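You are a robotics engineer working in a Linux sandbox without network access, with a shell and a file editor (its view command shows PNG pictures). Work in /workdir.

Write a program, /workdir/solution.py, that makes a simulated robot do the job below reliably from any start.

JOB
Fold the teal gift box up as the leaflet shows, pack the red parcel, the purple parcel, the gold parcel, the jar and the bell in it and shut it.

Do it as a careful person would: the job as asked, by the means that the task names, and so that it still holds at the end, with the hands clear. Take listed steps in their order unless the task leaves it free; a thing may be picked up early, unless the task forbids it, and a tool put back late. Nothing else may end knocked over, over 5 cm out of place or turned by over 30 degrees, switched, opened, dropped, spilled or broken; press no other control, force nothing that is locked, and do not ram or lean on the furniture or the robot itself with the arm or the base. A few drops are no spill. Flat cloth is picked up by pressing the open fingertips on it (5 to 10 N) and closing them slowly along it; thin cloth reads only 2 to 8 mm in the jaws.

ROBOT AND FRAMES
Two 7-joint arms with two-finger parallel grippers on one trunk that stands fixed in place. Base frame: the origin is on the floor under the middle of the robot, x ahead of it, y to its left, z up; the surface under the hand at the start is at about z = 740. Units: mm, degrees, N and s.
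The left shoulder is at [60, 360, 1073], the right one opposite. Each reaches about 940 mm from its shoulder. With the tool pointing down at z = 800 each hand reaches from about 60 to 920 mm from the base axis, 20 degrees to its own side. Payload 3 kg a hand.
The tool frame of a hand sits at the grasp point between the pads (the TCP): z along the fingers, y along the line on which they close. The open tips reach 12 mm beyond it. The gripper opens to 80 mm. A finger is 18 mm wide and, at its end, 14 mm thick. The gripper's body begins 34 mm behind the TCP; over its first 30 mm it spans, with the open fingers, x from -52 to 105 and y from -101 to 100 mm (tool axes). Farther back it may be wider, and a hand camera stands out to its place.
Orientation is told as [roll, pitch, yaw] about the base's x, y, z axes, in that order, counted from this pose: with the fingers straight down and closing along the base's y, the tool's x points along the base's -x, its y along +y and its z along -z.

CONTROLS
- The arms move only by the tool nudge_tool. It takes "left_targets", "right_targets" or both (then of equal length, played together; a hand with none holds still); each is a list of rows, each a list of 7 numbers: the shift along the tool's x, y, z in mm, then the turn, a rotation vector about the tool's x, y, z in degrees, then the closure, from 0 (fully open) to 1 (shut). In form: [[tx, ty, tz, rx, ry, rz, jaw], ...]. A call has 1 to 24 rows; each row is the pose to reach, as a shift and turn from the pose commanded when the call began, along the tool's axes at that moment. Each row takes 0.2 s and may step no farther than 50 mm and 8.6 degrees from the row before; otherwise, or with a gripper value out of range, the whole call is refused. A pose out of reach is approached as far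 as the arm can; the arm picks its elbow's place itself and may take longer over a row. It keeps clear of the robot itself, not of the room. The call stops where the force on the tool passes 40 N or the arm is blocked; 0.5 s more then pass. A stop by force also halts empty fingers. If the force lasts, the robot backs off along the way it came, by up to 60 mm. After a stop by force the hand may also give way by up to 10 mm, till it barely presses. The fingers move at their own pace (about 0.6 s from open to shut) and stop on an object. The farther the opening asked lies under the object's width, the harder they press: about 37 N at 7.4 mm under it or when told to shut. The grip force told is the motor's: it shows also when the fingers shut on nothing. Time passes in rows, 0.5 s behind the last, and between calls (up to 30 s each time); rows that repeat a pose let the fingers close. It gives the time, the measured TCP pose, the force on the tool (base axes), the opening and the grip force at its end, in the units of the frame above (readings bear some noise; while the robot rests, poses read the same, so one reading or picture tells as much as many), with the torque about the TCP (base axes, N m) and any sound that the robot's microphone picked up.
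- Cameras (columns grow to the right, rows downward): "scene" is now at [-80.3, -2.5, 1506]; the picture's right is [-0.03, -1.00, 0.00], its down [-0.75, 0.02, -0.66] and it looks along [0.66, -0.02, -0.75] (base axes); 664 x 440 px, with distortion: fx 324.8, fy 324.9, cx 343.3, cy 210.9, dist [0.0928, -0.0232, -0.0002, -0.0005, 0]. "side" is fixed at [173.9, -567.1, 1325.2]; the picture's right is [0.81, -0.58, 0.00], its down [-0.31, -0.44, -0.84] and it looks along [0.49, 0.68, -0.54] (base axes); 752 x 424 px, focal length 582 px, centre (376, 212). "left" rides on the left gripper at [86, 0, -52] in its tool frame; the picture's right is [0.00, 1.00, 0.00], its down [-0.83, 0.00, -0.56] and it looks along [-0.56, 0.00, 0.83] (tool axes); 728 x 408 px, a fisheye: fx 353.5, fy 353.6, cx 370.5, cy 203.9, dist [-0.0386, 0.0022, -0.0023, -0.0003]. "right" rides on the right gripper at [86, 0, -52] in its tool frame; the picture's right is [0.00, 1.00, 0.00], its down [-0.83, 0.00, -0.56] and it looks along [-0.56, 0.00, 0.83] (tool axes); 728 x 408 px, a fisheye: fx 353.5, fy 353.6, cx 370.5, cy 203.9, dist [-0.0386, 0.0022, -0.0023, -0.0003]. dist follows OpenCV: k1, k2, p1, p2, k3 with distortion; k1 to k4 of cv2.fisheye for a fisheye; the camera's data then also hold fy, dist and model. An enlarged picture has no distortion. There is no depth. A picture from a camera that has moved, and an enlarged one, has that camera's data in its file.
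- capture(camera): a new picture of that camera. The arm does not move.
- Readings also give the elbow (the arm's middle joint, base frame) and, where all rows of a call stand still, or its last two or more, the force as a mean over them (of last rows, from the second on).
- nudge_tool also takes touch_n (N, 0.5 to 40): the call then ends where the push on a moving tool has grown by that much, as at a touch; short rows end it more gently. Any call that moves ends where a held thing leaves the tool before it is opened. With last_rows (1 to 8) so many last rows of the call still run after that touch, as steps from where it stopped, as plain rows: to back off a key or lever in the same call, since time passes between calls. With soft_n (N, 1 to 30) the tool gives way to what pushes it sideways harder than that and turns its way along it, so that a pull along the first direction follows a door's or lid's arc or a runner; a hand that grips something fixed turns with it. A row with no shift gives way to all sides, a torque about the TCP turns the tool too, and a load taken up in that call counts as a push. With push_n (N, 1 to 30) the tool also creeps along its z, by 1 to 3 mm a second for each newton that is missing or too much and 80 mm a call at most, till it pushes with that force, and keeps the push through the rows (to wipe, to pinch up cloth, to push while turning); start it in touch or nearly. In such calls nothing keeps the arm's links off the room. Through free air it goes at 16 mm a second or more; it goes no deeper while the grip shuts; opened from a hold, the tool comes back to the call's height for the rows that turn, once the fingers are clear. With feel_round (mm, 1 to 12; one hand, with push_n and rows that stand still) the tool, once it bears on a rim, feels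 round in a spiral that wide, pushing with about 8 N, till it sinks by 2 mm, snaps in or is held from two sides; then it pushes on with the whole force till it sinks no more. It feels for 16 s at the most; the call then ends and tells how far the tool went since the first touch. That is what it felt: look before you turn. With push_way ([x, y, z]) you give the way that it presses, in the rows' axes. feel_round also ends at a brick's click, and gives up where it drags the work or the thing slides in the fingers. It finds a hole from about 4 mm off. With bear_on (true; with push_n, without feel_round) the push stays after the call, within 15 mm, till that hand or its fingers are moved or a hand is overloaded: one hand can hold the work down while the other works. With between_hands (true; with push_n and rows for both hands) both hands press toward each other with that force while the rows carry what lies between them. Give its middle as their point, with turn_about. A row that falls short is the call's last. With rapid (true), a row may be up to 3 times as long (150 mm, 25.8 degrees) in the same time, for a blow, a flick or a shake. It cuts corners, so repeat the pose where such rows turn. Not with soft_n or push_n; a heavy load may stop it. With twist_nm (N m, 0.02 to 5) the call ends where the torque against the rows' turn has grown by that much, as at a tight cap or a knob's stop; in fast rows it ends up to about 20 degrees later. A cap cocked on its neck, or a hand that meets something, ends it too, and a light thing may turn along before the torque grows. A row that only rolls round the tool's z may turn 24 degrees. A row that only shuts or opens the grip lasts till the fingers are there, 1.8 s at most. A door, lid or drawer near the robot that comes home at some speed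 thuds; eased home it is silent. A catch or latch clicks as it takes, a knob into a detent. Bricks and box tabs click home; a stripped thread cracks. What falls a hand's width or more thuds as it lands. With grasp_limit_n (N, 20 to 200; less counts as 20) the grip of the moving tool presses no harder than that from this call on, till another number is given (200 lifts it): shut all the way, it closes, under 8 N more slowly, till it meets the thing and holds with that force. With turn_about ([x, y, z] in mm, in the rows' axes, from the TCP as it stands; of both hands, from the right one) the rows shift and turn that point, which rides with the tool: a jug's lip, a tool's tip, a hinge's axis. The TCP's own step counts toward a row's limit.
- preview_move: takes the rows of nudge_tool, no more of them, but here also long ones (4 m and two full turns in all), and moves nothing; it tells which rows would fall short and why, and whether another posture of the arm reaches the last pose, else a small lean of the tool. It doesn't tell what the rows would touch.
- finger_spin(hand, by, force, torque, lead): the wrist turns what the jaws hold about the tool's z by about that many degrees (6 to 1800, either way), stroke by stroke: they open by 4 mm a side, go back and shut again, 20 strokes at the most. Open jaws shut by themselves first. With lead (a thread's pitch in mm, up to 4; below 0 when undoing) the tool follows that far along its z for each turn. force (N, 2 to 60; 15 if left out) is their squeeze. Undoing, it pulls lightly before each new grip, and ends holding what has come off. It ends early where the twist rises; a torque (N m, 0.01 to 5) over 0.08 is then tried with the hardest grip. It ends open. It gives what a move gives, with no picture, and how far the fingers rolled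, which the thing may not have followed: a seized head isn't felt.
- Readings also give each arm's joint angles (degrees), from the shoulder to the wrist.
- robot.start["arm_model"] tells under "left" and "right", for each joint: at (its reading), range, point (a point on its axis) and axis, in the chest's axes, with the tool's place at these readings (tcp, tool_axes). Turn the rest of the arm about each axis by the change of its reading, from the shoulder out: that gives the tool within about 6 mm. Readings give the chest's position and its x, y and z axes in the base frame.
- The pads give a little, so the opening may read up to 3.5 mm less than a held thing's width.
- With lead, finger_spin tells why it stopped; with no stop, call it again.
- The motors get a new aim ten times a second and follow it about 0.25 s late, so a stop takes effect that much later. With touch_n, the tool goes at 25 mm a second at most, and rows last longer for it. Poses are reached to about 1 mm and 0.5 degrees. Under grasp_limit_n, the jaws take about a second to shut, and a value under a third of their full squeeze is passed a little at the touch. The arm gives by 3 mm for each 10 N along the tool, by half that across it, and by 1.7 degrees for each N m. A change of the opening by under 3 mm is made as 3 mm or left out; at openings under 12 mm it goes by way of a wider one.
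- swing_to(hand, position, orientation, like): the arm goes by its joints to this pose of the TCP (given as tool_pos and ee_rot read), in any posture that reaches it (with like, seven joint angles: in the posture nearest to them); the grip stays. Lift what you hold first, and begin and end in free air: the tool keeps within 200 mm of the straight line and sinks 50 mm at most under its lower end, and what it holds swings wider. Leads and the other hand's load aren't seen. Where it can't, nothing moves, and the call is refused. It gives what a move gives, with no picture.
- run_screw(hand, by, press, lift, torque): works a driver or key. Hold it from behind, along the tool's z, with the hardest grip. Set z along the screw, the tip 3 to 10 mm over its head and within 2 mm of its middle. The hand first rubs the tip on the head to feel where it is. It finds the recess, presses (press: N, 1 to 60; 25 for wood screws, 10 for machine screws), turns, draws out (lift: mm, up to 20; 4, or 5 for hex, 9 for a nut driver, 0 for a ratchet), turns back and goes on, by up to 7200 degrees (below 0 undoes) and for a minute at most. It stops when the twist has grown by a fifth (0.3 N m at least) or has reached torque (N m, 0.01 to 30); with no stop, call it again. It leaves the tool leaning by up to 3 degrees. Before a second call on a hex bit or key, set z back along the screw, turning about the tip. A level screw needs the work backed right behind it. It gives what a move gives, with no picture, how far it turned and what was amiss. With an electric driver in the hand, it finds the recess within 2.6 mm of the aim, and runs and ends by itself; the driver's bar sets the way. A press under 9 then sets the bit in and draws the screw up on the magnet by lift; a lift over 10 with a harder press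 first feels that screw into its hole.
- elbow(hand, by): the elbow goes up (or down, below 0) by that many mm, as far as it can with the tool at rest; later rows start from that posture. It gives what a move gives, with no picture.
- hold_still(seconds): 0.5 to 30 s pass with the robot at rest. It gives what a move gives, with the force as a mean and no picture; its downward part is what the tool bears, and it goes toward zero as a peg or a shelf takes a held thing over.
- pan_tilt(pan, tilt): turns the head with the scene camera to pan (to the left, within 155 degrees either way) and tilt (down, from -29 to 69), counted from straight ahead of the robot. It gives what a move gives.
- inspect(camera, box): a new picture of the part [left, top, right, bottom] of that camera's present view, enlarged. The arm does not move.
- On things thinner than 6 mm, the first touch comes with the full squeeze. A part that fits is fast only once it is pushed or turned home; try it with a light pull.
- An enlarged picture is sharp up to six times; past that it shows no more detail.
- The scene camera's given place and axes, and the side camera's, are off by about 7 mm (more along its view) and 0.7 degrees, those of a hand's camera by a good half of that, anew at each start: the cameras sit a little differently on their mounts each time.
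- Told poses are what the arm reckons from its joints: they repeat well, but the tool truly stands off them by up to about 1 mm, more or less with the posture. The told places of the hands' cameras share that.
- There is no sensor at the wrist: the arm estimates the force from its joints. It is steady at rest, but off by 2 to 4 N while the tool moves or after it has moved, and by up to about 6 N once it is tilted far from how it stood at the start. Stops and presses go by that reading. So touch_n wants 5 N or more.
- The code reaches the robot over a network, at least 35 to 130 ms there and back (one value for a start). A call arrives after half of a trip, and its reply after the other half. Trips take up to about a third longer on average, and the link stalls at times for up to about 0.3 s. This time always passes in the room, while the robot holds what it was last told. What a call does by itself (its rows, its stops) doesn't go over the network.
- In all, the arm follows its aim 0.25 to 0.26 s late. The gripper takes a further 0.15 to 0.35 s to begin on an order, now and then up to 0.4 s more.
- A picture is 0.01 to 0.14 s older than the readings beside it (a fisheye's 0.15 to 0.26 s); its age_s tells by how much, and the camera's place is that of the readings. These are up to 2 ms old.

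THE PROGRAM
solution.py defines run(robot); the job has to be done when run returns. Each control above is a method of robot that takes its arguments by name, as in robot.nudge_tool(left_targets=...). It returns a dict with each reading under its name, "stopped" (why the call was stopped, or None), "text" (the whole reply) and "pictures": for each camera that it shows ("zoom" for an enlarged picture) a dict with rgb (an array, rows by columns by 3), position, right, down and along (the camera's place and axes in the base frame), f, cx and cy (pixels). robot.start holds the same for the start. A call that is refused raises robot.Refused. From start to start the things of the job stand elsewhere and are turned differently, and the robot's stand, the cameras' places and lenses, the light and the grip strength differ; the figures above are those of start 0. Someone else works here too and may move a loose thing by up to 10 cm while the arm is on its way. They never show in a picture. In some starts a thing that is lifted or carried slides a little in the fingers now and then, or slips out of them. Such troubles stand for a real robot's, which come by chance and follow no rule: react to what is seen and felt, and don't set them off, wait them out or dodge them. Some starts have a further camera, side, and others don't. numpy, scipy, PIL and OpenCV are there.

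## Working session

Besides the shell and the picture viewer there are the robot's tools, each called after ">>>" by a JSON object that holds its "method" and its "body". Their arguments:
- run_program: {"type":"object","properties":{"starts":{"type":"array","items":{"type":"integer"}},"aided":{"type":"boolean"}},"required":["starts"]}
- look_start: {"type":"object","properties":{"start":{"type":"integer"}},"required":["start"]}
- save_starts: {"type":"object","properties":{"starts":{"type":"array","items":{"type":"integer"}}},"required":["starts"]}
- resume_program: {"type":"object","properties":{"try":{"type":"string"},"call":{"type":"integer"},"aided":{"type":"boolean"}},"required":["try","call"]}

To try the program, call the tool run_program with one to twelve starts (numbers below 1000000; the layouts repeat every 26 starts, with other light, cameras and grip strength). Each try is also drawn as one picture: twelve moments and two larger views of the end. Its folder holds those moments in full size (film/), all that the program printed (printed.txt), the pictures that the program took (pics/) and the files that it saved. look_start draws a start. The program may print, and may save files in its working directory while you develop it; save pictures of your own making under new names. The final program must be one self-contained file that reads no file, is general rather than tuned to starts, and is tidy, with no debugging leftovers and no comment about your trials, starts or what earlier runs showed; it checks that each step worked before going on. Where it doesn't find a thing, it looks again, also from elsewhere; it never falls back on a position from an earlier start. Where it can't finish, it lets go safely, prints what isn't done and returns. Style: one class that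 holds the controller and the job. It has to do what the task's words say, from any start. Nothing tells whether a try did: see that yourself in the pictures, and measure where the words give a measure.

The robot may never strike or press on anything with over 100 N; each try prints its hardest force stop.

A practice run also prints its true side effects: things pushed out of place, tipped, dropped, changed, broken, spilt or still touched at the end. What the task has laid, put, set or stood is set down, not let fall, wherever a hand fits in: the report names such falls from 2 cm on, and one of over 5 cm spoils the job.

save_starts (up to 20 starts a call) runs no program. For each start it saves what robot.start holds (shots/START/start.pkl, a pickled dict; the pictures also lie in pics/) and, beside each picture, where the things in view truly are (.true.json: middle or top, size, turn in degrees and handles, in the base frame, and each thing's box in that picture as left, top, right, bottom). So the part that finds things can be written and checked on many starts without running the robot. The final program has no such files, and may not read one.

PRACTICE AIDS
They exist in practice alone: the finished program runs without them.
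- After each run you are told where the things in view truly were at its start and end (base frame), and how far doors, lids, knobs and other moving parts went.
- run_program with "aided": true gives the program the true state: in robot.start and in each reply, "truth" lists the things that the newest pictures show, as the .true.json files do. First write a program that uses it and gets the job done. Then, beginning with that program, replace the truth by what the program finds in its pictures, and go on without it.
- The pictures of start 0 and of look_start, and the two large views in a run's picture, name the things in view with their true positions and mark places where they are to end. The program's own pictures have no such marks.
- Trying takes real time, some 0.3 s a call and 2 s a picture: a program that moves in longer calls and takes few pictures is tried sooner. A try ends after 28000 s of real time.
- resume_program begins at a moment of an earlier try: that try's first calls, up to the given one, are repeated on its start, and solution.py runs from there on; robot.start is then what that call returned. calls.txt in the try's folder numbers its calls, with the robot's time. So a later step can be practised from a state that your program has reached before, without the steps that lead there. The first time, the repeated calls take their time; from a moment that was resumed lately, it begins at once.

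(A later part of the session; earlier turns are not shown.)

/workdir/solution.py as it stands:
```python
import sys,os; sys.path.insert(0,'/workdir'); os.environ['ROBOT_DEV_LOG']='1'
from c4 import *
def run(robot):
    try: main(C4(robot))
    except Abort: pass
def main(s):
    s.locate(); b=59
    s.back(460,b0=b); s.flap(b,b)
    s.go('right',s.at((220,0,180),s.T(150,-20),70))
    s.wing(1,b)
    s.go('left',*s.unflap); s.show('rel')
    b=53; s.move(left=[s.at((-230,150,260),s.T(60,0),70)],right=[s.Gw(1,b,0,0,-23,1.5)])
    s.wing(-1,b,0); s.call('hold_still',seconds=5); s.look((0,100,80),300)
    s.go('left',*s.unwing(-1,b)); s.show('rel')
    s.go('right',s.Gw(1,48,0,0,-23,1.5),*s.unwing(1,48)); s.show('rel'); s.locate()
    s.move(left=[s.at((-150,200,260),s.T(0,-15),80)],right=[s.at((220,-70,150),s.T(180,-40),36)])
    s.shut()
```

```bash
cd /workdir; cat can.py; echo ------; cat c2.py; echo -----; cat runs/044_start0/solution.py; echo -----; cat runs/048_start0/solution.py; echo -----; cat runs/050_start0/solution.py
```

```text
from fold import *
SH={'left':V(60,360,0),'right':V(60,-360,0)}
HAND={1:'right',-1:'left'}
up=lambda p,dz:(p[0]+UP*dz,*p[1:])
class Abort(Exception): pass
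class Can(Job2):
    def park(s,h,z=200):
        sg=1 if h=='right' else -1
        return s.at((sg*300,20,z),s.T(90+sg*90),60)
    def move(s,soft=False,**k):
        r=super().move(**k)
        if not soft and (r['stopped'] or 'short by' in r['text']): s.show('ABORT'); raise Abort()
        return r
    def M(s,h): return s.B.T@np.array(s.last[h+'_moment'])*1000
    def carry(s,path,A=79):
        h='left'; R=s.T(-90)
        pose=lambda z,w:s.at((-121.5-2*(w>31),45,z),R,w,(0,0,12))
        s.go(h,pose(100,36),pose(24,36),pose(24,30),pose(24,0)); s.show('pinch',[h])
        cur=V(*s.o[:2],s.yaw); way=[up(pose(24,0),3)]
        for q in path:
            n=int(max(abs(q[2]-cur[2])/6,np.hypot(*(q-cur)[:2])/20))+1
            for x in np.linspace(cur,q,n+1)[1:]: s.setbox(*x); way.append(up(pose(24,0),3))
            cur=q
        s.go(h,*way,pose(24,0),pose(24,0)); s.show('carried',[h])
        s.go(h,pose(24,30)); s.go(h,pose(90,30)); s.show('up',[h])
    def side(s,h,sg,a0,v,top=156,lean=-12):
        def push(a,out=0):
            a=max(a,a0); c=min(6,2.2/sin(min(a,90)))+max(0,a-135)/10-out; w=50 if a<60 else 30 if a<85 else 20
            if a<90: r,z=L*cos(a)+1.5*sin(a),max(3.5,1.5+L*sin(a)-1.5*cos(a)-6-a/25)
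            else: r,z=(L-9)*cos(a)+1.5*sin(a),1.5+(L-9)*sin(a)-1.5*cos(a)
            if a>90: z-=c*sin(a-90); c*=cos(a-90)
            R=turn((0,sg,0),2)@s.T(-90*np.sign(v),lean*min(1,max(0,a-a0)/50))
            return s.at((sg*(121.5+r-c),v,z),R,w,(0,w/2*np.sign(R[0,1]*sg),12))
        s.go(h,*[up(push(0,13),dz) for dz in (90,25,8,2,0)],push(0,7),push(0,3),*[push(a) for a in (a0,a0+4,a0+9,a0+15,38,46)]); s.show('45',[h])
        s.go(h,*[push(a) for a in np.linspace(55,136,9)]); s.show('136',[h])
        s.go(h,*[push(a) for a in np.linspace(141,top,4)]); s.show('top',[h])
        s.call('hold_still',seconds=2); s.show('held',[h])
        s.go(h,push(140),push(120),push(102),push(92,3),push(90,14),up(push(90,14),70)); s.show('rel',[h])
    def press(s,h,u,v,psi,lean=-10,w=50,depth=7,roll=0):
        pose=lambda z:s.at((u,v,z),turn((0,1,0),roll)@s.T(psi,lean),w,(8,0,12))
        s.go(h,pose(100),pose(25),pose(9),pose(5),pose(3),pose(3-depth/2),pose(3-depth)); s.show('hold',[h])
    def rock(s,h,sg,psi,D=9,P=24,top=28):
        H=V(sg*121.5,0,0); e=V(sg,0,0); ax=np.cross(UP,e); R1=s.T(psi); sy=np.sign(R1[:,1]@e)
        def inner(z,w,phi,wc): return s.at(H-e*D+UP*z,turn(ax,-phi)@R1,wc,(0,-sy*(w/2+9),12))
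        def show(t): print('  ',t,s.tip(h,(0,sy*s.wd(h)/2,12)),s.tip(h,(0,-sy*(s.wd(h)/2+9),12)),f"{np.degrees(np.arcsin(sy*s.R(h)[2,1])):.1f} F{s.B.T@s.F(h)} w{s.wd(h)} g{s.g(h)}",s.angles())
        w=L+3+D-9
        s.go(h,*[inner(z,w,-2,w) for z in (70,30,12,7,5,3.5,2,0,-2)]); show('touch')
        zt=s.tip(h,(0,-sy*(w/2+9),12))[2]; k=np.clip(s.F(h)[2]/(zt+2),1.8,3); zi=zt-P/k
        wc=w-3.2
        s.go(h,inner(zi,w,-2,w),inner(zi,w,-2,wc),step=3); show(f'press k{k:.1f}')
        for i in range(4):
            if s.g(h)>11: break
            wc-=3.2; s.go(h,(None,None,J(wc))); show('sq')
        w=s.wd(h)+2
        s.go(h,*[inner(zi,w,phi,wc) for phi in (2,6,10,14,18)]); show('18')
        if s.g(h)<9: wc-=3.2; w-=1.5
        s.go(h,*[inner(zi,w,phi,wc) for phi in (18,20,23,26,top,top,top,top,top)]); show('rocked'); ok=s.g(h)>3
        s.go(h,inner(zi,w,20,wc),inner(zi,w,13,wc),inner(3,w,11,w+6),inner(6,w,11,w+6),inner(12,w,11,w+6),inner(70,w,3,w+6)); show('rel')
        return ok
    def sides(s,a0,top=141,w=60,lean=-4):
        def push(sg,a,out=0):
            a=max(a,a0[sg]); c=min(6,1.9/sin(min(a,90)))-out
            if a<90: r,z=L*cos(a)+1.5*sin(a),max(3.5,1.5+L*sin(a)-1.5*cos(a)-7-a/45)
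            else: r,z=(L-9)*cos(a)+1.5*sin(a),1.5+(L-9)*sin(a)-1.5*cos(a)
            if a>90: z-=c*sin(a-90)/2; c*=cos(a-90)
            return s.at((sg*(121.5+r-c),0,z),s.T(90+90*sg,lean),w,(-8.5,0,12))
        both=lambda f:s.move(left=f(-1),right=f(1)); m=min(a0.values())
        both(lambda sg:[up(push(sg,0,13),dz) for dz in (110,25,8,2,0)]); s.show('down')
        both(lambda sg:[push(sg,0,7),push(sg,0,3),*[push(sg,a) for a in (m,m+4,m+9,m+15,38,46)]]); s.show('45')
        both(lambda sg:[push(sg,a) for a in np.linspace(55,top,10)]); s.show('top')
        s.call('hold_still',seconds=4); s.show('held')
        both(lambda sg:[push(sg,120),push(sg,100),push(sg,80,3),push(sg,70,8),up(push(sg,70,8),70)]); s.show('rel')
    def hold(s,sg,u=55,v=0,lean=-10,w=50,depth=7):
        h=HAND[sg]; pose=lambda z:s.at((sg*u,v,z),s.T(90+90*sg,lean),w,(8,0,12))
        s.go(h,pose(100),pose(25),pose(9),pose(5),pose(3),pose(3-depth/2),pose(3-depth)); s.show('hold',[h])
    def ear(s,sg,sv,A=87,top=160,z=24,dwell=1.5):
        h=HAND[sg]; R=s.T(90); sy=np.sign(R[0,1]*sg)
        def P(a,w,out=0,A=A):
            n=V(sg*sin(A),0,-cos(A)); e=V(0,sv,0)*cos(a)-n*sin(a); m=n*cos(a)+V(0,sv,0)*sin(a)
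            c=V(sg*(121.5+(z+8)*cos(A)),sv*71,0)+e*(43 if a<90 else 34 if a<120 else 34+(a-120)/8)+m*(1.5+out)
            c+=V(sg*10*(a<90),sv*9,0); c[2]=z
            return s.at(c,R,w,(0,-sy*w/2,12))
        g=38*np.tan(np.radians(180-top))+3.2
        s.go(h,up(P(-60,64,9),70),P(-60,64,9),P(-48,60),*[P(a,56) for a in (-36,-24,-12,0,12,25,40,55,70,85,100,115)]); s.show('115',[h])
        s.go(h,P(125,42,A=88),P(135,42,A=88),P(145,28,A=89),P(top-5,28,A=90),P(top,g,A=90)); s.show(f'top g{s.g(h)}',[h])
        s.call('hold_still',seconds=dwell)
        s.go(h,P(145,40,A=88),P(130,56),P(115,56),P(100,56,2),P(91,56,8),up(P(91,56,8),60)); s.show('rel',[h])
    def lift(s,h,sv,u,v0,Ls,a,c,tilt,out=0,w=80,dz=8):
        R=turn((-sv,0,0),tilt)@s.T(180 if h=='right' else 0)
        return s.at((u,v0+sv*(Ls*cos(a)+1.5*sin(a)-c+out),1.5+Ls*sin(a)-1.5*cos(a)-dz),R,w,(0,w/2*np.sign(R[1,1]*sv),12))
    def front(s,u=42,t=22,lean=-12):
        h='right'; Rt=lambda t:turn((1,0,0),t)@s.T(180,lean); R=Rt(t); sy=np.sign(R[1,1])
        ledge=lambda v,z:s.at((u,v,z),R,80,(0,-sy*40,-6))
        def B(a,out=0):
            if a<68: return ledge(-74-87*cos(a)-(1.5+out)*sin(a),1.5+87*sin(a)-(1.5+out)*cos(a))
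            return s.at((u,-74-70*cos(a)-(1.5+out)*sin(a),1.5+70*sin(a)-(1.5+out)*cos(a)),R,80,(0,-sy*40,12))
        s.go(h,ledge(-186,110),ledge(-186,20),ledge(-186,-4),ledge(-174,-4),ledge(-162,-4),*[B(a) for a in (3,8,15,23,31,39,48,57,66,75,84,92,96,96)]); s.show('96',[h])
        s.go(h,B(84),B(70),B(58),B(48),B(45,8),up(B(45,8),10),ledge(-170,90),ledge(-185,125)); s.show('rel',[h])
    def roll(s,u=48,w=37,lean=-12):
        h='right'; Rt=lambda t:turn((1,0,0),t)@s.T(180,lean); sy=np.sign(Rt(0)[1,1]); d=lambda a:V(0,-cos(a),sin(a))
        def A(f,c,r,t,back,out=0,wc=w):
            top=min(90,max(c/2,c-12))
            return s.at(V(u,-74,1.5)+45*d(f)+7*d(f+top)+r*d(f+c)+(1.5+out)*d(f+c-90),Rt(t),wc,(0,sy*(wc/2+back),12))
        s.go(h,up(A(45,0,34,5,10,28),55),A(45,0,34,5,10,28),A(45,0,34,5,10,5),*[A(f,8,34,5,10) for f in (55,65,75,83,90)]); s.show('90',[h])
        for pts in (((90,22,34,5,10),(90,34,34,5,10),(90,46,35,5,10)),((90,58,36,8,10),(90,70,36,12,10)),((90,80,27,16,0),(90,90,27,16,0)),((90,100,27,16,0),(90,112,28,12,0)),((90,124,31,6,0),(90,135,36,0,0))):
            s.go(h,*[A(*p,-3) for p in pts]); s.show(f'over {pts[-1]}',[h])
            if s.F(h)[2]>25: raise Abort()
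        s.look((0,-70,20),120)
        for wc,z in ((28,17),(20,14),(12,12)):
            s.go(h,s.at((u,-76+wc/2,z),Rt(0),wc,(0,0,12))); s.show(f'w{wc} g{s.g(h)}',[h])
        s.go(h,s.at((u,-70.5,12),Rt(0),0,(0,0,12))); s.show(f'shut g{s.g(h)}',[h])
        s.go(h,s.at((u,-70.5,12),Rt(0),30,(0,0,12))); s.show(f'open',[h])
    def ratchet(s,h,sg,psi,P=22):
        e=V(sg,0,0); ax=np.cross(UP,e); R1=s.T(psi); sy=np.sign(R1[:,1]@e)
        def inner(z,w,phi,wc=None): return s.at(e*(121.5-D)+UP*z,turn(ax,-phi)@R1,w if wc is None else wc,(0,-sy*(w/2+9),12))
        def show(t): print('  ',t,s.tip(h,(0,sy*s.wd(h)/2,12))[::2],s.tip(h,(0,-sy*(s.wd(h)/2+9),12))[::2],f"{np.degrees(np.arcsin(sy*s.R(h)[2,1])):.1f} F{(s.B.T@s.F(h))[::2]} w{s.wd(h)} g{s.g(h)} t{s.last['time_s']}",np.array(s.last[h+'_joint angles']).astype(int)[[0,2,4,5]],s.angles())
        def squeeze(wc,g,n):
            for i in range(n):
                if s.g(h)>g: break
                wc-=3.2; s.go(h,(None,None,J(wc)),(None,None,J(wc))); show('sq')
            return wc
        w=51; D=10
        s.go(h,*[inner(z,w,-2) for z in (70,30,12,7,5,3.5,2,0,-2)]); show('touch')
        zt=s.tip(h,(0,-sy*(w/2+9),12))[2]; k=np.clip(s.F(h)[2]/(zt+2),1.8,3); zi=zt-P/k
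        for n,(D,wc) in enumerate(((10,44),(14,47),(13,35))):
            s.go(h,inner(zt+.3,w,-2),inner(zt+.3,(w+wc)/2,-2,wc),inner(zt+.3,wc,-2)); show('close')
            if n==2 and s.g(h)<9: break
            s.go(h,inner(zi,wc,-2),inner(zi,wc,-2,wc-3.2),step=4); show('sq')
            wc=squeeze(wc-3.2,12,2)
            seen=s.tip(h,(0,sy*s.wd(h)/2,12))[0]*sg-121.5-(44.5,43.4,41)[n]
            w=s.wd(h)+1
            if n==0: s.go(h,inner(zi,w,31,wc),turn=1.5)
            else:
                for phi in (9,20):
                    s.go(h,inner(zi,s.wd(h),phi,wc),turn=3); show(f'ph{phi}'); wc=squeeze(wc,8,1)
                s.go(h,inner(zi,s.wd(h),31,wc),turn=3)
            show('top'); w=s.wd(h)
            s.go(h,*[inner(zi,w,31,wc)]*3,inner(zt,w,31,wc),inner(zt+2,w+4,31,57),inner(zt+2,57,31),inner(zt+2,57,-2)); show('back'); w=57
            s.o=s.o+s.B@e*(seen-3); print('   est',s.o)
        s.go(h,inner(zt,20,-1,20),inner(zt+1,8,0,0),inner(zt+1,6,0,0)); show('shut')
------
from can import *
class C2(Can):
    def lift_side(s,h,sg,psi,P=22,D=10,tilt=10):
        e=V(sg,0,0); ax=np.cross(UP,e); R1=s.T(psi); sy=np.sign(R1[:,1]@e)
        def inner(z,w,phi,wc=None): return s.at(e*(121.5-D)+UP*z,turn(ax,-phi)@R1,w if wc is None else wc,(0,-sy*(w/2+9),12))
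        def show(t): print('  ',t,s.tip(h,(0,sy*s.wd(h)/2,12))[::2],f"{np.degrees(np.arcsin(sy*s.R(h)[2,1])):.1f} F{(s.B.T@s.F(h))[::2]} w{s.wd(h)} g{s.g(h)} t{s.last['time_s']}",s.angles())
        w=51; wc=44
        s.go(h,*[inner(z,w,-2) for z in (70,30,12,7,5,3.5,2,0,-2)]); show('touch')
        zt=s.tip(h,(0,-sy*(w/2+9),12))[2]; k=np.clip(s.F(h)[2]/(zt+2),1.8,3); zi=zt-P/k
        s.go(h,inner(zt+.3,w,-2),inner(zt+.3,(w+wc)/2,-2,wc),inner(zt+.3,wc,-2))
        s.go(h,inner(zi,wc,-2),inner(zi,wc,-2,wc-3.2),step=4); wc-=3.2; show('sq')
        for i in range(2):
            if s.g(h)>12: break
            wc-=3.2; s.go(h,(None,None,J(wc))); show('sq')
        w=s.wd(h)+1
        z0=s.tip(h,(0,sy*s.wd(h)/2,12))[2]
        s.go(h,inner(zi,w,31,wc),turn=2.5); show('top'); w=s.wd(h)
        s.call('hold_still',seconds=2)
        s.go(h,inner(zt,w,31,wc),inner(zt+2,w+4,31,54),inner(zt+2,54,31),inner(zt+8,54,0)); show('back')
        def outer(r,z,phi,w,wc=None): return s.at(e*(121.5+r)+UP*z,turn(ax,-phi)@R1,w if wc is None else wc,(0,sy*w/2,12))
        mid=lambda r,z,phi,w:s.at(e*(121.5+r)+UP*z,turn(ax,-phi)@R1,w,(0,0,12))
        z=z0+2.2
        for w in (28,36):
            s.go(h,outer(50,z+10,-tilt,54),outer(48,z+5,-tilt,44,w),outer(46,z+2,-tilt,w),outer(43,z+.5,-tilt,w),outer(39,z,-tilt,w),outer(35,z,-tilt,w),outer(32,z,-tilt,w)); show('under')
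            s.go(h,outer(32,z,-tilt,w-2,0),outer(32,z,-tilt,w-5,0),outer(32,z,-tilt,22,0),outer(32,z,-tilt,20,0)); show('shut')
            r=s.go(h,outer(32,z+4,-tilt,16,0),outer(32,z+9,-tilt,13,0),outer(32,z+15,-tilt,10,0),outer(30,z+21,-8,8,0),outer(28,z+26,-4,6,0),outer(25,z+30,0,6,0),soft=True); show('0')
            if not r['stopped']:
                psi=np.clip((s.wd(h)-2.6)*11,0,40)
                r=s.go(h,outer(10,41,psi,5,0),turn=4,step=4,soft=True); show(f'turn {psi:.0f}')
            if not r['stopped']: break
            s.go(h,(s.pos(h)+UP*15,None,J(54))); s.locate()
        s.call('hold_still',seconds=1)
        s.o=s.o+s.B@e*4; print('  est',s.o)
        s.go(h,mid(4,42,psi,64),mid(8,44,psi/2,64),mid(10,36,0,64),mid(10,14,0,64)); show('open')
        s.go(h,mid(8,14,0,0),mid(6,14,0,0),mid(4,17,0,0),mid(2,21,0,0),mid(0,25,0,0),mid(0,28,0,0)); show('deep')
        s.cmd[h]=(V(*s.cmd[h][0][:2],s.pos(h)[2]),s.cmd[h][1])
    def drag(s,h,path):
        p=s.loc(s.cmd[h][0]); R=s.B.T@s.cmd[h][1]; pose=lambda dz:s.at(p+UP*dz,R,0)
        cur=V(*s.o[:2],s.yaw); way=[pose(4)]
        for q in path:
            n=int(max(abs(q[2]-cur[2])/6,np.hypot(*(q-cur)[:2])/20))+1
            for x in np.linspace(cur,q,n+1)[1:]: s.setbox(*x); way.append(pose(4))
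            cur=q
        s.go(h,*way,pose(1),pose(1)); s.show('carried',[h])
    def let_go(s,h,sg):
        p=s.loc(s.cmd[h][0]); R=s.B.T@s.cmd[h][1]; e=V(sg,0,0)
        s.go(h,s.at(p,R,40),s.at(p+UP*70,R,40)); s.show('let go',[h])
    def side(s,h,sg,a0,v,psi=90,top=158,lean=0,dwell=8):
        R=s.T(psi,lean); sy=np.sign(R[0,1]*sg)
        def push(a,out=0):
            c=2+max(0,a-135)/10-out
            if a<90: r,z=L*cos(a)+1.5*sin(a),1.5+L*sin(a)-1.5*cos(a)-9
            else: r,z=(L-9)*cos(a)+1.5*sin(a),1.5+(L-9)*sin(a)-1.5*cos(a)
            if a>90: z-=c*sin(a-90); c*=cos(a-90)
            return s.at((sg*(121.5+r-c),v,z),R,0,(0,-sy*(13 if a<90 else 10),12))
        s.go(h,up(push(a0,16),70),push(a0,16),push(a0,5),*[push(a) for a in np.linspace(a0,136,10)]); s.show('136',[h])
        s.go(h,*[push(a) for a in np.linspace(141,top,4)]); s.show('top',[h])
        s.call('hold_still',seconds=dwell); s.show('held',[h])
        s.go(h,push(140),push(120),push(102),push(92,3),push(90,14),up(push(90,14),70)); s.show('rel',[h])
-----
import sys,os; sys.path.insert(0,'/workdir'); os.environ['ROBOT_DEV_LOG']='1'
from c2 import *
def run(robot):
    try: main(C2(robot))
    except Abort: pass
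def main(s):
    s.locate(); first=abs(s.o[0]-568)<3
    s.lift_side('left',-1,-90)
    if not first or s.wd('left')<1: return
    s.drag('left',[V(510,180,0),V(490,195,-30),V(475,205,-60),V(480,190,-90)]); s.let_go('left',-1); s.locate()
    s.go('left',s.at((-200,0,150),s.T(0),50))
    s.lift_side('right',1,90); s.let_go('right',1); s.locate()
    s.press('left',-55,15,0); s.locate()
    s.side('right',1,s.ang('right side'),-20); s.locate()
    s.ear(1,-1); s.locate(); s.ear(1,1); s.locate()
    s.rise('left',70); s.go('left',s.at((-170,0,110),s.T(90),0))
    s.press('right',55,0,180); s.locate()
    s.side('left',-1,s.ang('left side'),-20); s.locate()
    s.ear(-1,1); s.locate(); s.ear(-1,-1); s.locate(); s.look()
    s.rise('right',100); s.sync('right')
    s.move(right=[s.at((120,-150,130),s.T(180),80)],left=[s.at((-80,30,120),s.T(-60),40)]); s.locate()
    s.press('left',-55,40,-60,lean=0,w=40); s.locate()
    s.front(); s.locate(); s.roll(); s.look()
-----
import sys,os; sys.path.insert(0,'/workdir'); os.environ['ROBOT_DEV_LOG']='1'
from c2 import *
def run(robot):
    try: main(C2(robot))
    except Abort: pass
def main(s):
    s.locate(); s.cmd['left']=(s.pos('left')-UP*6,s.R('left')); s.jaw['left']=J(50)
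    s.side('right',1,59,-20); s.locate()
    s.ear(1,-1); s.locate(); s.ear(1,1); s.locate()
    s.rise('left',70); s.go('left',s.at((-170,0,110),s.T(90),0))
    s.press('right',55,0,180); s.locate()
    s.side('left',-1,59,-20); s.locate()
    s.ear(-1,1); s.locate(); s.ear(-1,-1); s.locate(); s.look()
    s.rise('right',100); s.sync('right')
    s.move(right=[s.at((120,-150,130),s.T(180),80)],left=[s.at((-80,30,120),s.T(0),80)]); s.locate()
    s.press('left',-55,82,0,lean=-10,w=80,depth=8); s.locate()
    s.front(30,lean=-14); s.locate(); s.look((0,-70,20),120); s.roll(30,lean=-14); s.look()
-----
import sys,os; sys.path.insert(0,'/workdir'); os.environ['ROBOT_DEV_LOG']='1'
from c2 import *
def run(robot):
    try: main(C2(robot))
    except Abort: pass
def main(s):
    s.locate(); s.jaw['right']=J(37); h='right'
    s.rise('left',90); s.go('left',s.at((-220,60,140),s.T(0),80))
    P=lambda w,z,wc=None,t=0,lean=0,u=30:s.at((u,-75.5+w/2,z),turn((1,0,0),t)@s.T(180,lean),w if wc is None else wc,(0,0,12))
    def show(t): s.show(f'{t} g{s.g(h)}',[h]); print([l for l in s.last['text'].split('\n') if 'click' in l or 'ound' in l])
    s.go(h,P(37,21),P(33,17,30),P(30,14),P(27,13,23),P(24,12,23),P(23,12)); show('23')
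    s.go(h,P(20,12,0),P(18,12,0),P(18,12,0),P(18,12,0),grasp_limit_n=20); show('lim20')
    w=s.wd(h)
    s.go(h,P(w,15,0),P(w-1,18,0)); show('lift')
    for t in (12,-12,12,-12,0):
        if s.wd(h)<11: break
        s.go(h,P(s.wd(h),14,0,t),turn=6); show(f't{t}')
    if s.wd(h)>11:
        s.go(h,P(w,12,s.wd(h)+1),P(w-3,12,0),P(w-5,12,0),P(10,12,0),grasp_limit_n=200); show('full')
    s.go(h,P(10,12,6.5),P(10,12,6.5),grasp_limit_n=200); show('ease')
    s.go(h,P(10,2,6.5),step=2); show('down')
    s.go(h,P(10,4,6.5,0,8),P(10,4,6.5,0,14),P(10,1,6.5,0,16),turn=3,step=2,soft=True); show('palm')
    s.go(h,P(10,5,12.5,0,14)); show('12')
    s.go(h,P(10,12,30,0,0)); show('open'); s.look((0,-70,20),120)
```

```bash
cd /workdir; cat fold.py; echo ------; cat arm.py; echo -----; cat mock.py; echo ----; cat /tmp/t3.py; cat q; cat m; ./q 260 | sed 's/ j\[[^]]*\]//g' | tail -50
```

```text
from prim import *
L=44.5
class Job2(Job):
    def wd(s,h): return s.last[h+'_gripper_width']
    def move(s,**k):
        r=super().move(**k)
        if 'short' in r['text']:
            print('  SHORT',[l for l in r['text'].split('\n') if 'short' in l][0][:200])
            for h in ('left','right'):
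                if k.get(h) and np.linalg.norm(s.pos(h)-s.cmd[h][0])>12: s.sync(h)
        return r
    def look(s,p=(0,0,20),size=260,cam='side'):
        if not hasattr(s,'pics'): s.pics=pickle.load(open('/workdir/shots/0/start.pkl','rb'))['pictures']
        s.zoom(cam,s.W(*p),size)
    def rock(s,h,sg,D=9,P=24):
        H=V(sg*121.5,0,0); e=V(sg,0,0); ax=np.cross(UP,e); R1=s.T(-90); sy=np.sign(R1[:,1]@e)
        def inner(z,w,phi,wc): return s.at(H-e*D+UP*z,turn(ax,-phi)@R1,wc,(0,-sy*(w/2+9),12))
        def show(t): print('  ',t,s.tip(h,(0,sy*s.wd(h)/2,12)),s.tip(h,(0,-sy*(s.wd(h)/2+9),12)),f"{np.degrees(np.arcsin(sy*s.R(h)[2,1])):.1f} F{s.B.T@s.F(h)} w{s.wd(h)} g{s.g(h)}",s.angles())
        w=L+3+D-9
        s.go(h,*[inner(z,w,-2,w) for z in (70,30,12,7,5,3.5,2,0,-2)]); show('touch')
        zt=s.tip(h,(0,-sy*(w/2+9),12))[2]; k=np.clip(s.F(h)[2]/(zt+2),1.8,3); zi=zt-P/k
        wc=w-3.2
        s.go(h,inner(zi,w,-2,w),inner(zi,w,-2,wc),step=3); show(f'press k{k:.1f}')
        for i in range(4):
            if s.g(h)>11: break
            wc-=3.2; s.go(h,(None,None,J(wc))); show('sq')
        w=s.wd(h)+2
        s.go(h,*[inner(zi,w,phi,wc) for phi in (2,6,10,14,18,22,22,22,22,22)]); show('rocked'); ok=s.g(h)>3
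        s.go(h,inner(zi,w,14,wc),inner(zi,w,7,wc),inner(3,w,6,w+6),inner(6,w,6,w+6),inner(12,w,6,w+6),inner(70,w,0,w+6)); show('rel')
        return ok
    def sides(s,a0=12,top=142,w=50):
        def push(sg,a,out=0):
            c=min(5,1.75/sin(min(a,90)))-out
            if a<90: r,z=L*cos(a)+1.5*sin(a),max(3,1.5+L*sin(a)-1.5*cos(a)-7-a/45)
            else: r,z=(L-9)*cos(a)+1.5*sin(a),1.5+(L-9)*sin(a)-1.5*cos(a)
            if a>90: z-=c*sin(a-90); c*=cos(a-90)
            R=turn((0,sg,0),2)@s.T(-90*sg,-10*min(1,max(0,a-a0)/50))
            return s.at((sg*(121.5+r-c),sg*50,z),R,w,(0,w/2*np.sign(R[0,1]*sg),12))
        up=lambda p,dz:(p[0]+UP*dz,*p[1:])
        both=lambda f:s.move(left=f(1),right=f(-1))
        both(lambda sg:[up(push(sg,a0,11),dz) for dz in (90,25,8,2,0)]); s.show('down')
        both(lambda sg:[push(sg,a0,5),push(sg,a0,2),*[push(sg,a) for a in (a0,a0+3,a0+7,a0+12,30,38,46)]]); s.show('45')
        both(lambda sg:[push(sg,a) for a in np.linspace(55,top,10)]); s.show('top')
        s.call('hold_still',seconds=5); s.show('held')
        both(lambda sg:[push(sg,120),push(sg,100),push(sg,80,3),push(sg,70,6),up(push(sg,70,6),70)]); s.show('rel')
    def pinch(s,h,sg,v,lean,psi):
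        R=s.T(psi,lean); P=lambda u,z,w:s.at((sg*u,v,z),R,w,(0,0,12))
        s.go(h,P(126,100,36),P(126,28,36),P(122,28,36),P(122,28,0)); s.show('pinch',[h])
    def unpinch(s,h):
        p,R=s.cmd[h]; s.go(h,(p,R,J(36)),(p+UP*75,))
    def ear(s,h,su,sv,psi0,top=150,r=38,out=6,dwell=4):
        way=su*sv
        def P(a,back=0,z=27):
            d=V(-su*sin(a),sv*cos(a),0); m=V(su*cos(a),sv*sin(a),0)
            R=s.T(psi0+way*(a*.5-7.5)); mm=Rz(way*(a*.5-7.5+45))@V(su,0,0)
            off=V(-8.5*np.sign(R[:,0]@mm),-12*np.sign(R[:,1]@mm),12)
            return s.at(V(su*(121.5+out),sv*71,z)+d*r+m*(1.5+back),R,0,off)
        s.go(h,P(0,8,100),P(0,8),*[P(a) for a in np.linspace(5,top,11)]); s.show('ear',[h])
        s.call('hold_still',seconds=dwell)
        s.go(h,P(top-17),P(top-34),P(top-51),P(top-68,3),P(top-68,3,100)); s.show('rel',[h])
    def hold(s,h,u,v,psi,lean,w=60,depth=8):
        R=s.T(psi,lean); off=(8*np.sign(-lean),0,12)
        pose=lambda z:s.at((u,v,z),R,w,off)
        s.go(h,pose(100),pose(25),pose(9),pose(5),pose(3),pose(3-depth/2),pose(3-depth)); s.show('hold',[h])
    def rise(s,h,dz=110):
        p,R=s.cmd[h]; s.go(h,(p+V(0,0,12),),(p+V(0,0,dz),))
    def side(s,h,sg,a0=9,top=143,w=50,v=50):
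        def push(a,out=0):
            c=min(7,2.6/sin(min(a,90)))-out
            if a<90: r,z=L*cos(a)+1.5*sin(a),max(3,1.5+L*sin(a)-1.5*cos(a)-5-a/22)
            else: r,z=(L-9)*cos(a)+1.5*sin(a),1.5+(L-9)*sin(a)-1.5*cos(a)
            if a>90: z-=c*sin(a-90)/2; c*=cos(a-90)
            R=turn((0,sg,0),2)@s.T(-90,-10*min(1,max(0,a-a0)/50))
            return s.at((sg*(121.5+r-c),v,z),R,w,(0,w/2*np.sign(R[0,1]*sg),12))
        up=lambda p,dz:(p[0]+UP*dz,*p[1:])
        s.go(h,*[up(push(a0,13),dz) for dz in (90,25,8,2,0)],push(a0,7),push(a0,3),*[push(a) for a in (a0,a0+4,a0+9,a0+15,31,38,46)]); s.show('45',[h])
        s.go(h,*[push(a) for a in np.linspace(55,top,10)]); s.show('top',[h])
        s.call('hold_still',seconds=4)
        s.go(h,push(120),push(100),push(80,3),push(70,6),up(push(70,6),70)); s.show('rel',[h])
    def ear(s,h,su,sv,psi0,top=147,r=36,z=26,a0=45,dwell=4,down=4):
        way=su*sv
        def P(a,z,w): return s.at(V(su*121.5,sv*71,z)+V(-su*sin(a),sv*cos(a),0)*r,s.T(psi0+way*a),w,(0,0,12))
        def Q(z,w): return s.at(V(su*124,sv*(71+r),z),s.T(psi0+way*a0),w,(0,0,12))
        s.go(h,Q(90,40),Q(z,40),P(a0/2,z,40)[:1],P(a0,z,40),P(a0,z,0)); s.show('grip',[h])
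        s.go(h,P(a0,z-down,0),*[P(a,z-down,0) for a in np.linspace(a0,top,13)[1:]]); s.show('top',[h])
        s.call('hold_still',seconds=dwell)
        s.go(h,*[P(a,z-down,0) for a in np.linspace(top,90,8)[1:]],P(90,z,0),P(90,z,24),P(90,90,24)); s.show('rel',[h])
    def front(s,u=-38):
        s.pinch('left',1,20,-15,-90); s.locate()
        p0,R=s.cmd['left']; E=V(0,-1,0); ax=np.cross(UP,E)
        def B(a,c,tilt,zmin=4,w=80):
            z=1.5+95*sin(a)-1.5*cos(a)-5-a/20; Rr=turn(ax,-tilt)@s.T(0)
            return s.at((u,-74-95*cos(a)-1.5*sin(a)+c,max(z,zmin)),Rr,w,(0,w/2*np.sign(Rr[:,1]@E),12))
        up=lambda p,dz:(p[0]+UP*dz,*p[1:])
        s.move(left=[(p0+UP*30,)]*5,right=[up(B(5,-8,-7),dz) for dz in (90,25,8,2,0)]); s.show('down')
        s.go('right',B(5,-3,-7),B(5,2,-7),B(5,6,-7),B(9,6,-5),B(13,6,-3)); s.show('edge')
        s.move(left=[(p0+UP*20,),(p0+UP*10,),(p0-UP*1,)],right=[B(17,6,0),B(21,6,0),B(26,5,0)]); s.show('26')
        s.go('right',*[B(a,4,0) for a in np.linspace(33,95,10)]); s.show('95'); s.look()
        s.call('hold_still',seconds=2)
        s.go('right',B(80,0,0),B(65,0,0),B(50,-4,0),up(B(50,-4,0),45)); s.show('rel')
    def roll(s,u=-38,w=44):
        Rr=s.T(0); sy=np.sign(Rr[1,1])
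        def A(v,z,wc=w,back=0): return s.at((u,v,z),Rr,wc,(0,sy*(w/2+back),12))
        def up(a,c=0): return A(-74-87*cos(a)-1.5*sin(a)+c,1.5+87*sin(a)-1.5*cos(a),back=10)
        s.go('right',A(-160,130,back=10),A(-160,62,back=10),*[up(a) for a in (50,60,70,80,90)]); s.show('up')
        def over(t):   # t: angle of the inner wall past upright
            top=min(t,90)*0.8 if t<110 else 72+min(18,(t-110)*.6)
            hv,hz=-74+7*sin(top),46.5+7*cos(top)
            if t<90: return A(hv+37*sin(t)-1.5*cos(t),hz+37*cos(t)+1.5*sin(t),back=10)
            return A(hv+27*sin(t)-1.5*cos(t),hz+27*cos(t)+1.5*sin(t))
        for ts in ((10,20,30,40,50),(60,70,80,89),(98,106,114),(122,130,136)):
            s.go('right',*[over(t) for t in ts]); s.show(f'over {ts[-1]}')
        s.look()
        for wc,z in ((32,22),(20,19),(0,18)):
            s.go('right',s.at((u,-70.5,z),Rr,wc,(0,0,12))); s.show(f'w{wc} g{s.g("right")}')
        s.look()
------
from lib import *
class Arm:
    def __init__(s,m,chest):
        s.at=np.radians(m['at']); s.rng=np.radians(m['range']); s.pt=np.array(m['point'])+chest; s.ax=np.array(m['axis']); s.ax/=np.linalg.norm(s.ax,axis=1)[:,None]
        s.tcp=np.array(m['tcp'])+chest; s.R=Rot.from_matrix(np.array(m['tool_axes']).T).as_matrix()
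        s.K=[np.array([[0,-a[2],a[1]],[a[2],0,-a[0]],[-a[1],a[0],0]]) for a in s.ax]
    def fk(s,q):
        R=np.eye(3); t=np.zeros(3); P=[]; A=[]
        for i in range(7):
            P.append(R@s.pt[i]+t); A.append(R@s.ax[i]); d=q[i]-s.at[i]; K=s.K[i]
            Ri=np.eye(3)+np.sin(d)*K+(1-np.cos(d))*K@K
            t=t+R@(s.pt[i]-Ri@s.pt[i]); R=R@Ri
        return R@s.tcp+t,R@s.R,np.array(P),np.array(A)
    def ik(s,q,p,R,pull=0.0,home=None):
        q=q.copy()
        for it in range(200):
            t,Rt,P,A=s.fk(q)
            e=np.r_[(p-t)/1000,Rot.from_matrix(R@Rt.T).as_rotvec()*0.3]
            n=np.linalg.norm(e)
            if n<3e-4: break
            J=np.vstack([np.cross(A,t-P).T/1000,A.T*0.3]); e*=min(1,0.04/n)
            Ji=J.T@np.linalg.inv(J@J.T+1e-4*np.eye(6))
            dq=Ji@e
            if pull: dq+=(np.eye(7)-Ji@J)@(home-q)*pull*min(1,n/0.04)
            q=np.clip(q+dq,s.rng[:,0],s.rng[:,1])
        return q,n*1000
    def rods(s,q,inward):
        t,R,P,A=s.fk(q); W=P[4]; f=A[4]*np.sign(A[4]@(W-P[3])); sd=A[5]*inward; z=R[:,2]; x=R[:,0]; y=R[:,1]
        return [(P[0],P[2],65),(P[3]-55*A[3],P[3]+55*A[3],60),(W-350*f,W-190*f,58),(W-180*f+55*sd,W+95*sd,38),(W-5*sd,W+80*sd,52),(W,t-207*z,52),
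                (t-250*z,t-150*z,47),(t-128*z-55*y,t-128*z+55*y,42),(t-62*z-78*y,t-62*z+78*y,30),(t-92*z-75*y,t-92*z+75*y,33),
                (t-60*z+90*x,t-100*z+30*x,22),(t-60*z-36*x,t-60*z-36*x,25),(t-10*z-48*y,t-10*z+48*y,20)]
def balls(rods):
    C=[];r=[]
    for a,b,q in rods:
        n=int(np.linalg.norm(b-a)/25)+2; C.append(np.linspace(a,b,n)); r+=[q]*n
    return np.vstack(C),np.array(r)
def gap(A,B):
    return (np.linalg.norm(A[0][:,None]-B[0][None],axis=2)-A[1][:,None]-B[1][None]).min()
-----
"""Kinematic stand-in for the robot: reports reach, joint margins and arm-arm gap."""
from arm import *
import copy,builtins
class Refused(Exception): pass
class Mock:
    Refused=Refused
    def __init__(s,n=0,state=None,quiet=False):
        s.start=pickle.load(open(f'/workdir/shots/{n}/start.pkl','rb')); st=state or s.start
        s.arm={h:Arm(s.start['arm_model'][h],np.array(s.start['chest position'])) for h in ('left','right')}
        s.q={h:np.radians(st[h+'_joint angles']) for h in s.arm}; s.w={h:st[h+'_gripper_width'] for h in s.arm}
        s.cmd={h:(np.array(st[h+'_tool_pos']),rot(st[h+'_ee_rot'])) for h in s.arm}; s.t=0; s.log=[]; s.quiet=quiet; s.tag=''
        s.start={**s.start,**s.read()}
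    def read(s):
        r={'stopped':None,'text':'','time_s':round(s.t,1),'pictures':{}}
        for h in s.arm:
            r.update({h+'_tool_pos':list(s.cmd[h][0]),h+'_ee_rot':list(rpy_of(s.cmd[h][1])),h+'_wrist_force':[0,0,12.],h+'_moment':[0,0,0],h+'_gripper_width':max(2.4,s.w[h]),h+'_grip_force':20.,h+'_joint angles':list(np.degrees(s.q[h])),h+'_elbow':list(s.arm[h].fk(s.q[h])[2][3])})
        return r
    def gap(s): return gap(balls(s.arm['left'].rods(s.q['left'],IN['left'])),balls(s.arm['right'].rods(s.q['right'],IN['right'])))
    def nudge_tool(s,left_targets=None,right_targets=None,**k):
        T={h:t for h,t in (('left',left_targets),('right',right_targets)) if t}; c0=dict(s.cmd); g=999; err=0; lim=(999,''); dq=0
        for i in range(len(next(iter(T.values())))):
            for h,t in T.items():
                p0,R0_=c0[h]; p=p0+R0_@np.array(t[i][:3]); R=R0_@Rot.from_rotvec(t[i][3:6],degrees=True).as_matrix()
                q,e=s.arm[h].ik(s.q[h],p,R); dq=max(dq,np.degrees(abs(q-s.q[h])).max()); s.q[h]=q; s.cmd[h]=(p,R); s.w[h]=80*(1-t[i][6]); err=max(err,e)
                m=np.degrees(np.minimum(q-s.arm[h].rng[:,0],s.arm[h].rng[:,1]-q)); lim=min(lim,(round(m.min()),f'{h[0]}j{m.argmin()+1}'))
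            g=min(g,s.gap()); s.t+=.2
        s.t+=.6; s.log.append((s.tag,round(g),round(err),lim,round(dq)))
        if not s.quiet: builtins.print(f'   mock {len(s.log)} {"".join(h[0] for h in T)} gap {g:.0f} err {err:.0f} lim {lim} dq {dq:.0f}')
        return s.read()
    def __getattr__(s,n): return lambda **k:s.read()
IN={'left':-1,'right':1}
def state(run,i):
    f=open(run+'/trace.pkl','rb'); L=[]
    try:
        while 1: L.append(pickle.load(f))
    except EOFError: pass
    return L[i-1][2]
----
import sys; sys.path.insert(0,'/workdir')
from mock import *
import builtins,solution,c4,c2,can,fold,lib
for m in (c4,c2,lib,can,fold): m.print=lambda *a,**k:None
r=Mock(0,state('/workdir/runs/050_start0',16),True); s=c4.C4(r); s.look=lambda *a:None; s.setbox(481,191,-90); s.locate=lambda *a:None
def show(t,*a):
    builtins.print(t,[l[1] for l in r.log],min([l[3] for l in r.log]or[0]),'err',max([l[2] for l in r.log]or[0]),'dq',max([l[4] for l in r.log]or[0]),np.degrees(r.q['left']).astype(int),np.degrees(r.q['right']).astype(int)); r.log.clear()
s.show=show
solution.main(s); builtins.print(r.t)
#!/bin/bash
# logs of all starts of the last run: ./q [width] [grep pattern]
n=$(ls /workdir/runs | tail -1 | cut -d_ -f1); date +%T
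for d in /workdir/runs/${n}_*; do echo "== $(basename $d)"; grep -E "${2:-.}" $d/log.txt 2>/dev/null | sed 's/  */ /g; s/\.0\([],]\)/\1/g' | cut -c1-${1:-220}; tail -3 $d/printed.txt | cut -c1-200; done
#!/usr/bin/env python3
# montage of last run's pictures: ./m [run-offset|dir] pattern cols width [indices]
import sys,glob,cv2,numpy as np,os
a=sys.argv[1:]
d=sorted(glob.glob('/workdir/runs/*'))[-int(a[0])] if a[0].isdigit() else a[0]
fs=sorted(glob.glob(d+'/pics/'+a[1]+'.png'))+sorted(glob.glob(d+'/'+a[1]+'.png'))
cols=int(a[2]); w=int(a[3])
if len(a)>4: fs=eval('np.array(fs)['+a[4]+']').tolist()
ims=[]
for f in fs:
    i=cv2.imread(f); h=int(w*0.58); s=min(w/i.shape[1],h/i.shape[0]); i=cv2.resize(i,None,fx=s,fy=s,interpolation=cv2.INTER_AREA)
    c=np.zeros((h,w,3),np.uint8); c[:i.shape[0],:i.shape[1]]=i[:h,:w]; cv2.putText(c,os.path.basename(f)[:-4],(4,14),0,.5,(0,255,255),1); ims.append(c)
while len(ims)%cols: ims.append(ims[0]*0)
cv2.imwrite('/workdir/view/m.png',np.vstack([np.hstack(ims[i:i+cols]) for i in range(0,len(ims),cols)])); print(d,len(fs))
18:19:31
== 056_start0
#1 pinch: r [ 62. -70.5 23.6] F[-0.5 -0.3 -2.9] w9.2 || RFE=89.6 FW=89.5 IW=94.0 WT=86.6 RS=89.0 RBE=88.1 LS=89.0 LBE=88.5 box[481, 191, 742] y-90.0 t0
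#2 up: r [ 61.6 -87.4 42.2] F[ 1.7 -0.1 -0.1] w9.2 || LLW=0.8 box[440, 191, 813] y-90.0 t42
#4 flap: l [-89.5 189.8 261.9] F[ 0.8 -0.2 0.3] w2.5 || box[440, 191, 812] y-90.0 t42
#5 down: l [-89.4 195.8 172.1] F[1.5 3.2 1.4] w2.5 | r [ 62.3 -71. 23.7] F[ 1.6 -2.4 3.1] w9.2 || LF=-2.2 L=13.1 box[460, 191, 742] y-90.0 t1
#6 94: l [-90.1 59.3 210. ] F[-0.2 1.6 0. ] w2.5 || L=10.4 RBE=89.2 box[459, 191, 742] y-90.0 t0
#8 rest: l [-89.6 181.7 180.6] F[-0.9 2.2 1.7] w2.5 || LF=-0.1 L=2.8 box[460, 191, 741] y-90.0 t0
#9 turned: l [-89.5 143.2 165.4] F[0.7 0.5 2.4] w2.5 || LF=105.7 L=5.5 box[460, 191, 741] y-90.0 t0
#11 back: l [-89.5 154.6 180.3] F[0.3 1.2 0.3] w2.5 || LF=60.9 L=4.5 box[459, 191, 741] y-90.0 t0
#12 off: r [ 61.8 -70.1 93.7] F[ 0.6 -1.3 -2.6] w40.3 || WT=85.7 LF=61.6 IW=93.3 L=3.5 box[458, 190, 742] y-90.0 t0
#14 pinched: r [142.8 142. 115. ] F[ 0.2 2.7 -3. ] w2.5 || LF=62.4 LBE=89.2 BW=54.2 box[456, 191, 743] y-90.0 t1
#15 over: l [-61.7 195. 202.6] F[ 0.4 -0.2 2.8] w37.5 || LF=59.5 box[457, 190, 743] y-90.0 t1
#16 90: l [-61.9 173.3 167.7] F[1. 1.2 5.1] w37.8 || RLW=-0.9 LF=103.3 L=5.4 BW=52.8 box[456, 190, 744] y-91.0 t1
#17 in: l [-61.4 153.6 154. ] F[ 0.1 -0.4 5.5] w25.2 || RLW=-0.1 LF=138.0 L=6.9 BW=51.0 box[452, 188, 744] y-90.0 t1
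#18 hem g36.7: l [-61.2 160.1 150.1] F[-0.1 0.4 5.3] w4.8 || LF=172.0 L=7.9 box[453, 187, 743] y-89.0 t1
#20 turned: r [108.2 120.4 127.8] F[ 1.6 -1.1 -3. ] w2.8 || RLW=107.9 box[452, 188, 743] y-89.0 t1
#23 over: r [167.1 141.2 115.4] F[-0.7 3.7 -0.3] w37.5 || RLW=59.3 L=9.7 BW=50.1 box[455, 189, 741] y-89.0 t0
#24 90: r [126.6 142.7 115.9] F[ 3.7 0.9 -1.8] w37.8 || RLW=103.2 box[455, 190, 741] y-89.0 t0
#25 in: r [105.6 134.6 120.4] F[ 4.5 2. -1.3] w24.9 || RLW=138.0 box[453, 193, 741] y-90.0 t0
#26 hem g37.3: r [104.7 139.6 117.5] F[ 4.6 -1.2 2.4] w15.1 || RLW=151.0 L=10.6 BW=49.0 box[454, 194, 741] y-90.0 t0
#27 rel: l [-62. 184. 213.6] F[ 0.5 -0.7 -0.8] w41.7 | r [104.1 141.1 116.4] F[-1. 2.2 2.5] w13.7 || L=5.7 BW=51.4 LBE=88.5 box[466, 212, 741] y-96.0 t0
#29 pinched: l [-143.2 154.1 106.3] F[-1.5 3. 1.9] w2.5 || RBE=88.5 BW=45.3 box[458, 212, 749] y-93.0 t4
#31 turned: l [-112.8 132.7 119.2] F[-11.1 -0.5 -4.9] w3.1 || LLW=105.6 L=0.8 BW=46.1 box[455, 201, 751] y-91.0 t4
#33 over: l [-166.5 153.4 106.8] F[-0.4 0.4 1.1] w37.8 || LLW=57.9 L=2.5 BW=47.6 box[465, 215, 741] y-96.0 t0
#34 90: l [-131.5 154.9 107.1] F[-13.2 3.3 -1.7] w38.4 || box[466, 208, 742] y-96.0 t0
#35 in: l [-123.1 150.6 112.1] F[-34.5 4.1 -2. ] w29.4 || LLW=56.0 L=3.4 BW=46.9 box[463, 195, 746] y-93.0 t2
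#36 hem g36.0: l [-122.5 156.5 107.4] F[-33.6 3.5 -1.7] w29.1 || LLW=57.0 box[467, 196, 743] y-94.0 t1
#39 rel: l [-196.8 140.3 167.1] F[-0.7 0.4 -0.6] w39.5 | r [104.3 152.6 108.2] F[-1. 2.9 -4.1] w12.6 || LLW=51.9 box[465, 214, 741] y-96.0 t0
#40 rel: l [-196.3 140.5 166.7] F[-0.7 -0.6 0.7] w39.5 | r [196.7 149.5 161.7] F[-1.7 3. -3.2] w40.0 || RLW=94.3 L=0.2 LF=104.0 BW=42.9 box[481, 134, 762] y-103.0 t9
 stopped: stopped in row 8 (right hand): the held thing left the tool
#41 ABORT: l [-149.1 200.1 260.1] F[-0.3 1. 0.2] w79.5 | r [220.5 -70.1 150.4] F[-0.3 3.3 -1.8] w36.1 || RLW=117.0 BW=40.3 box[349, 66, 695] y-98.0 t50
```

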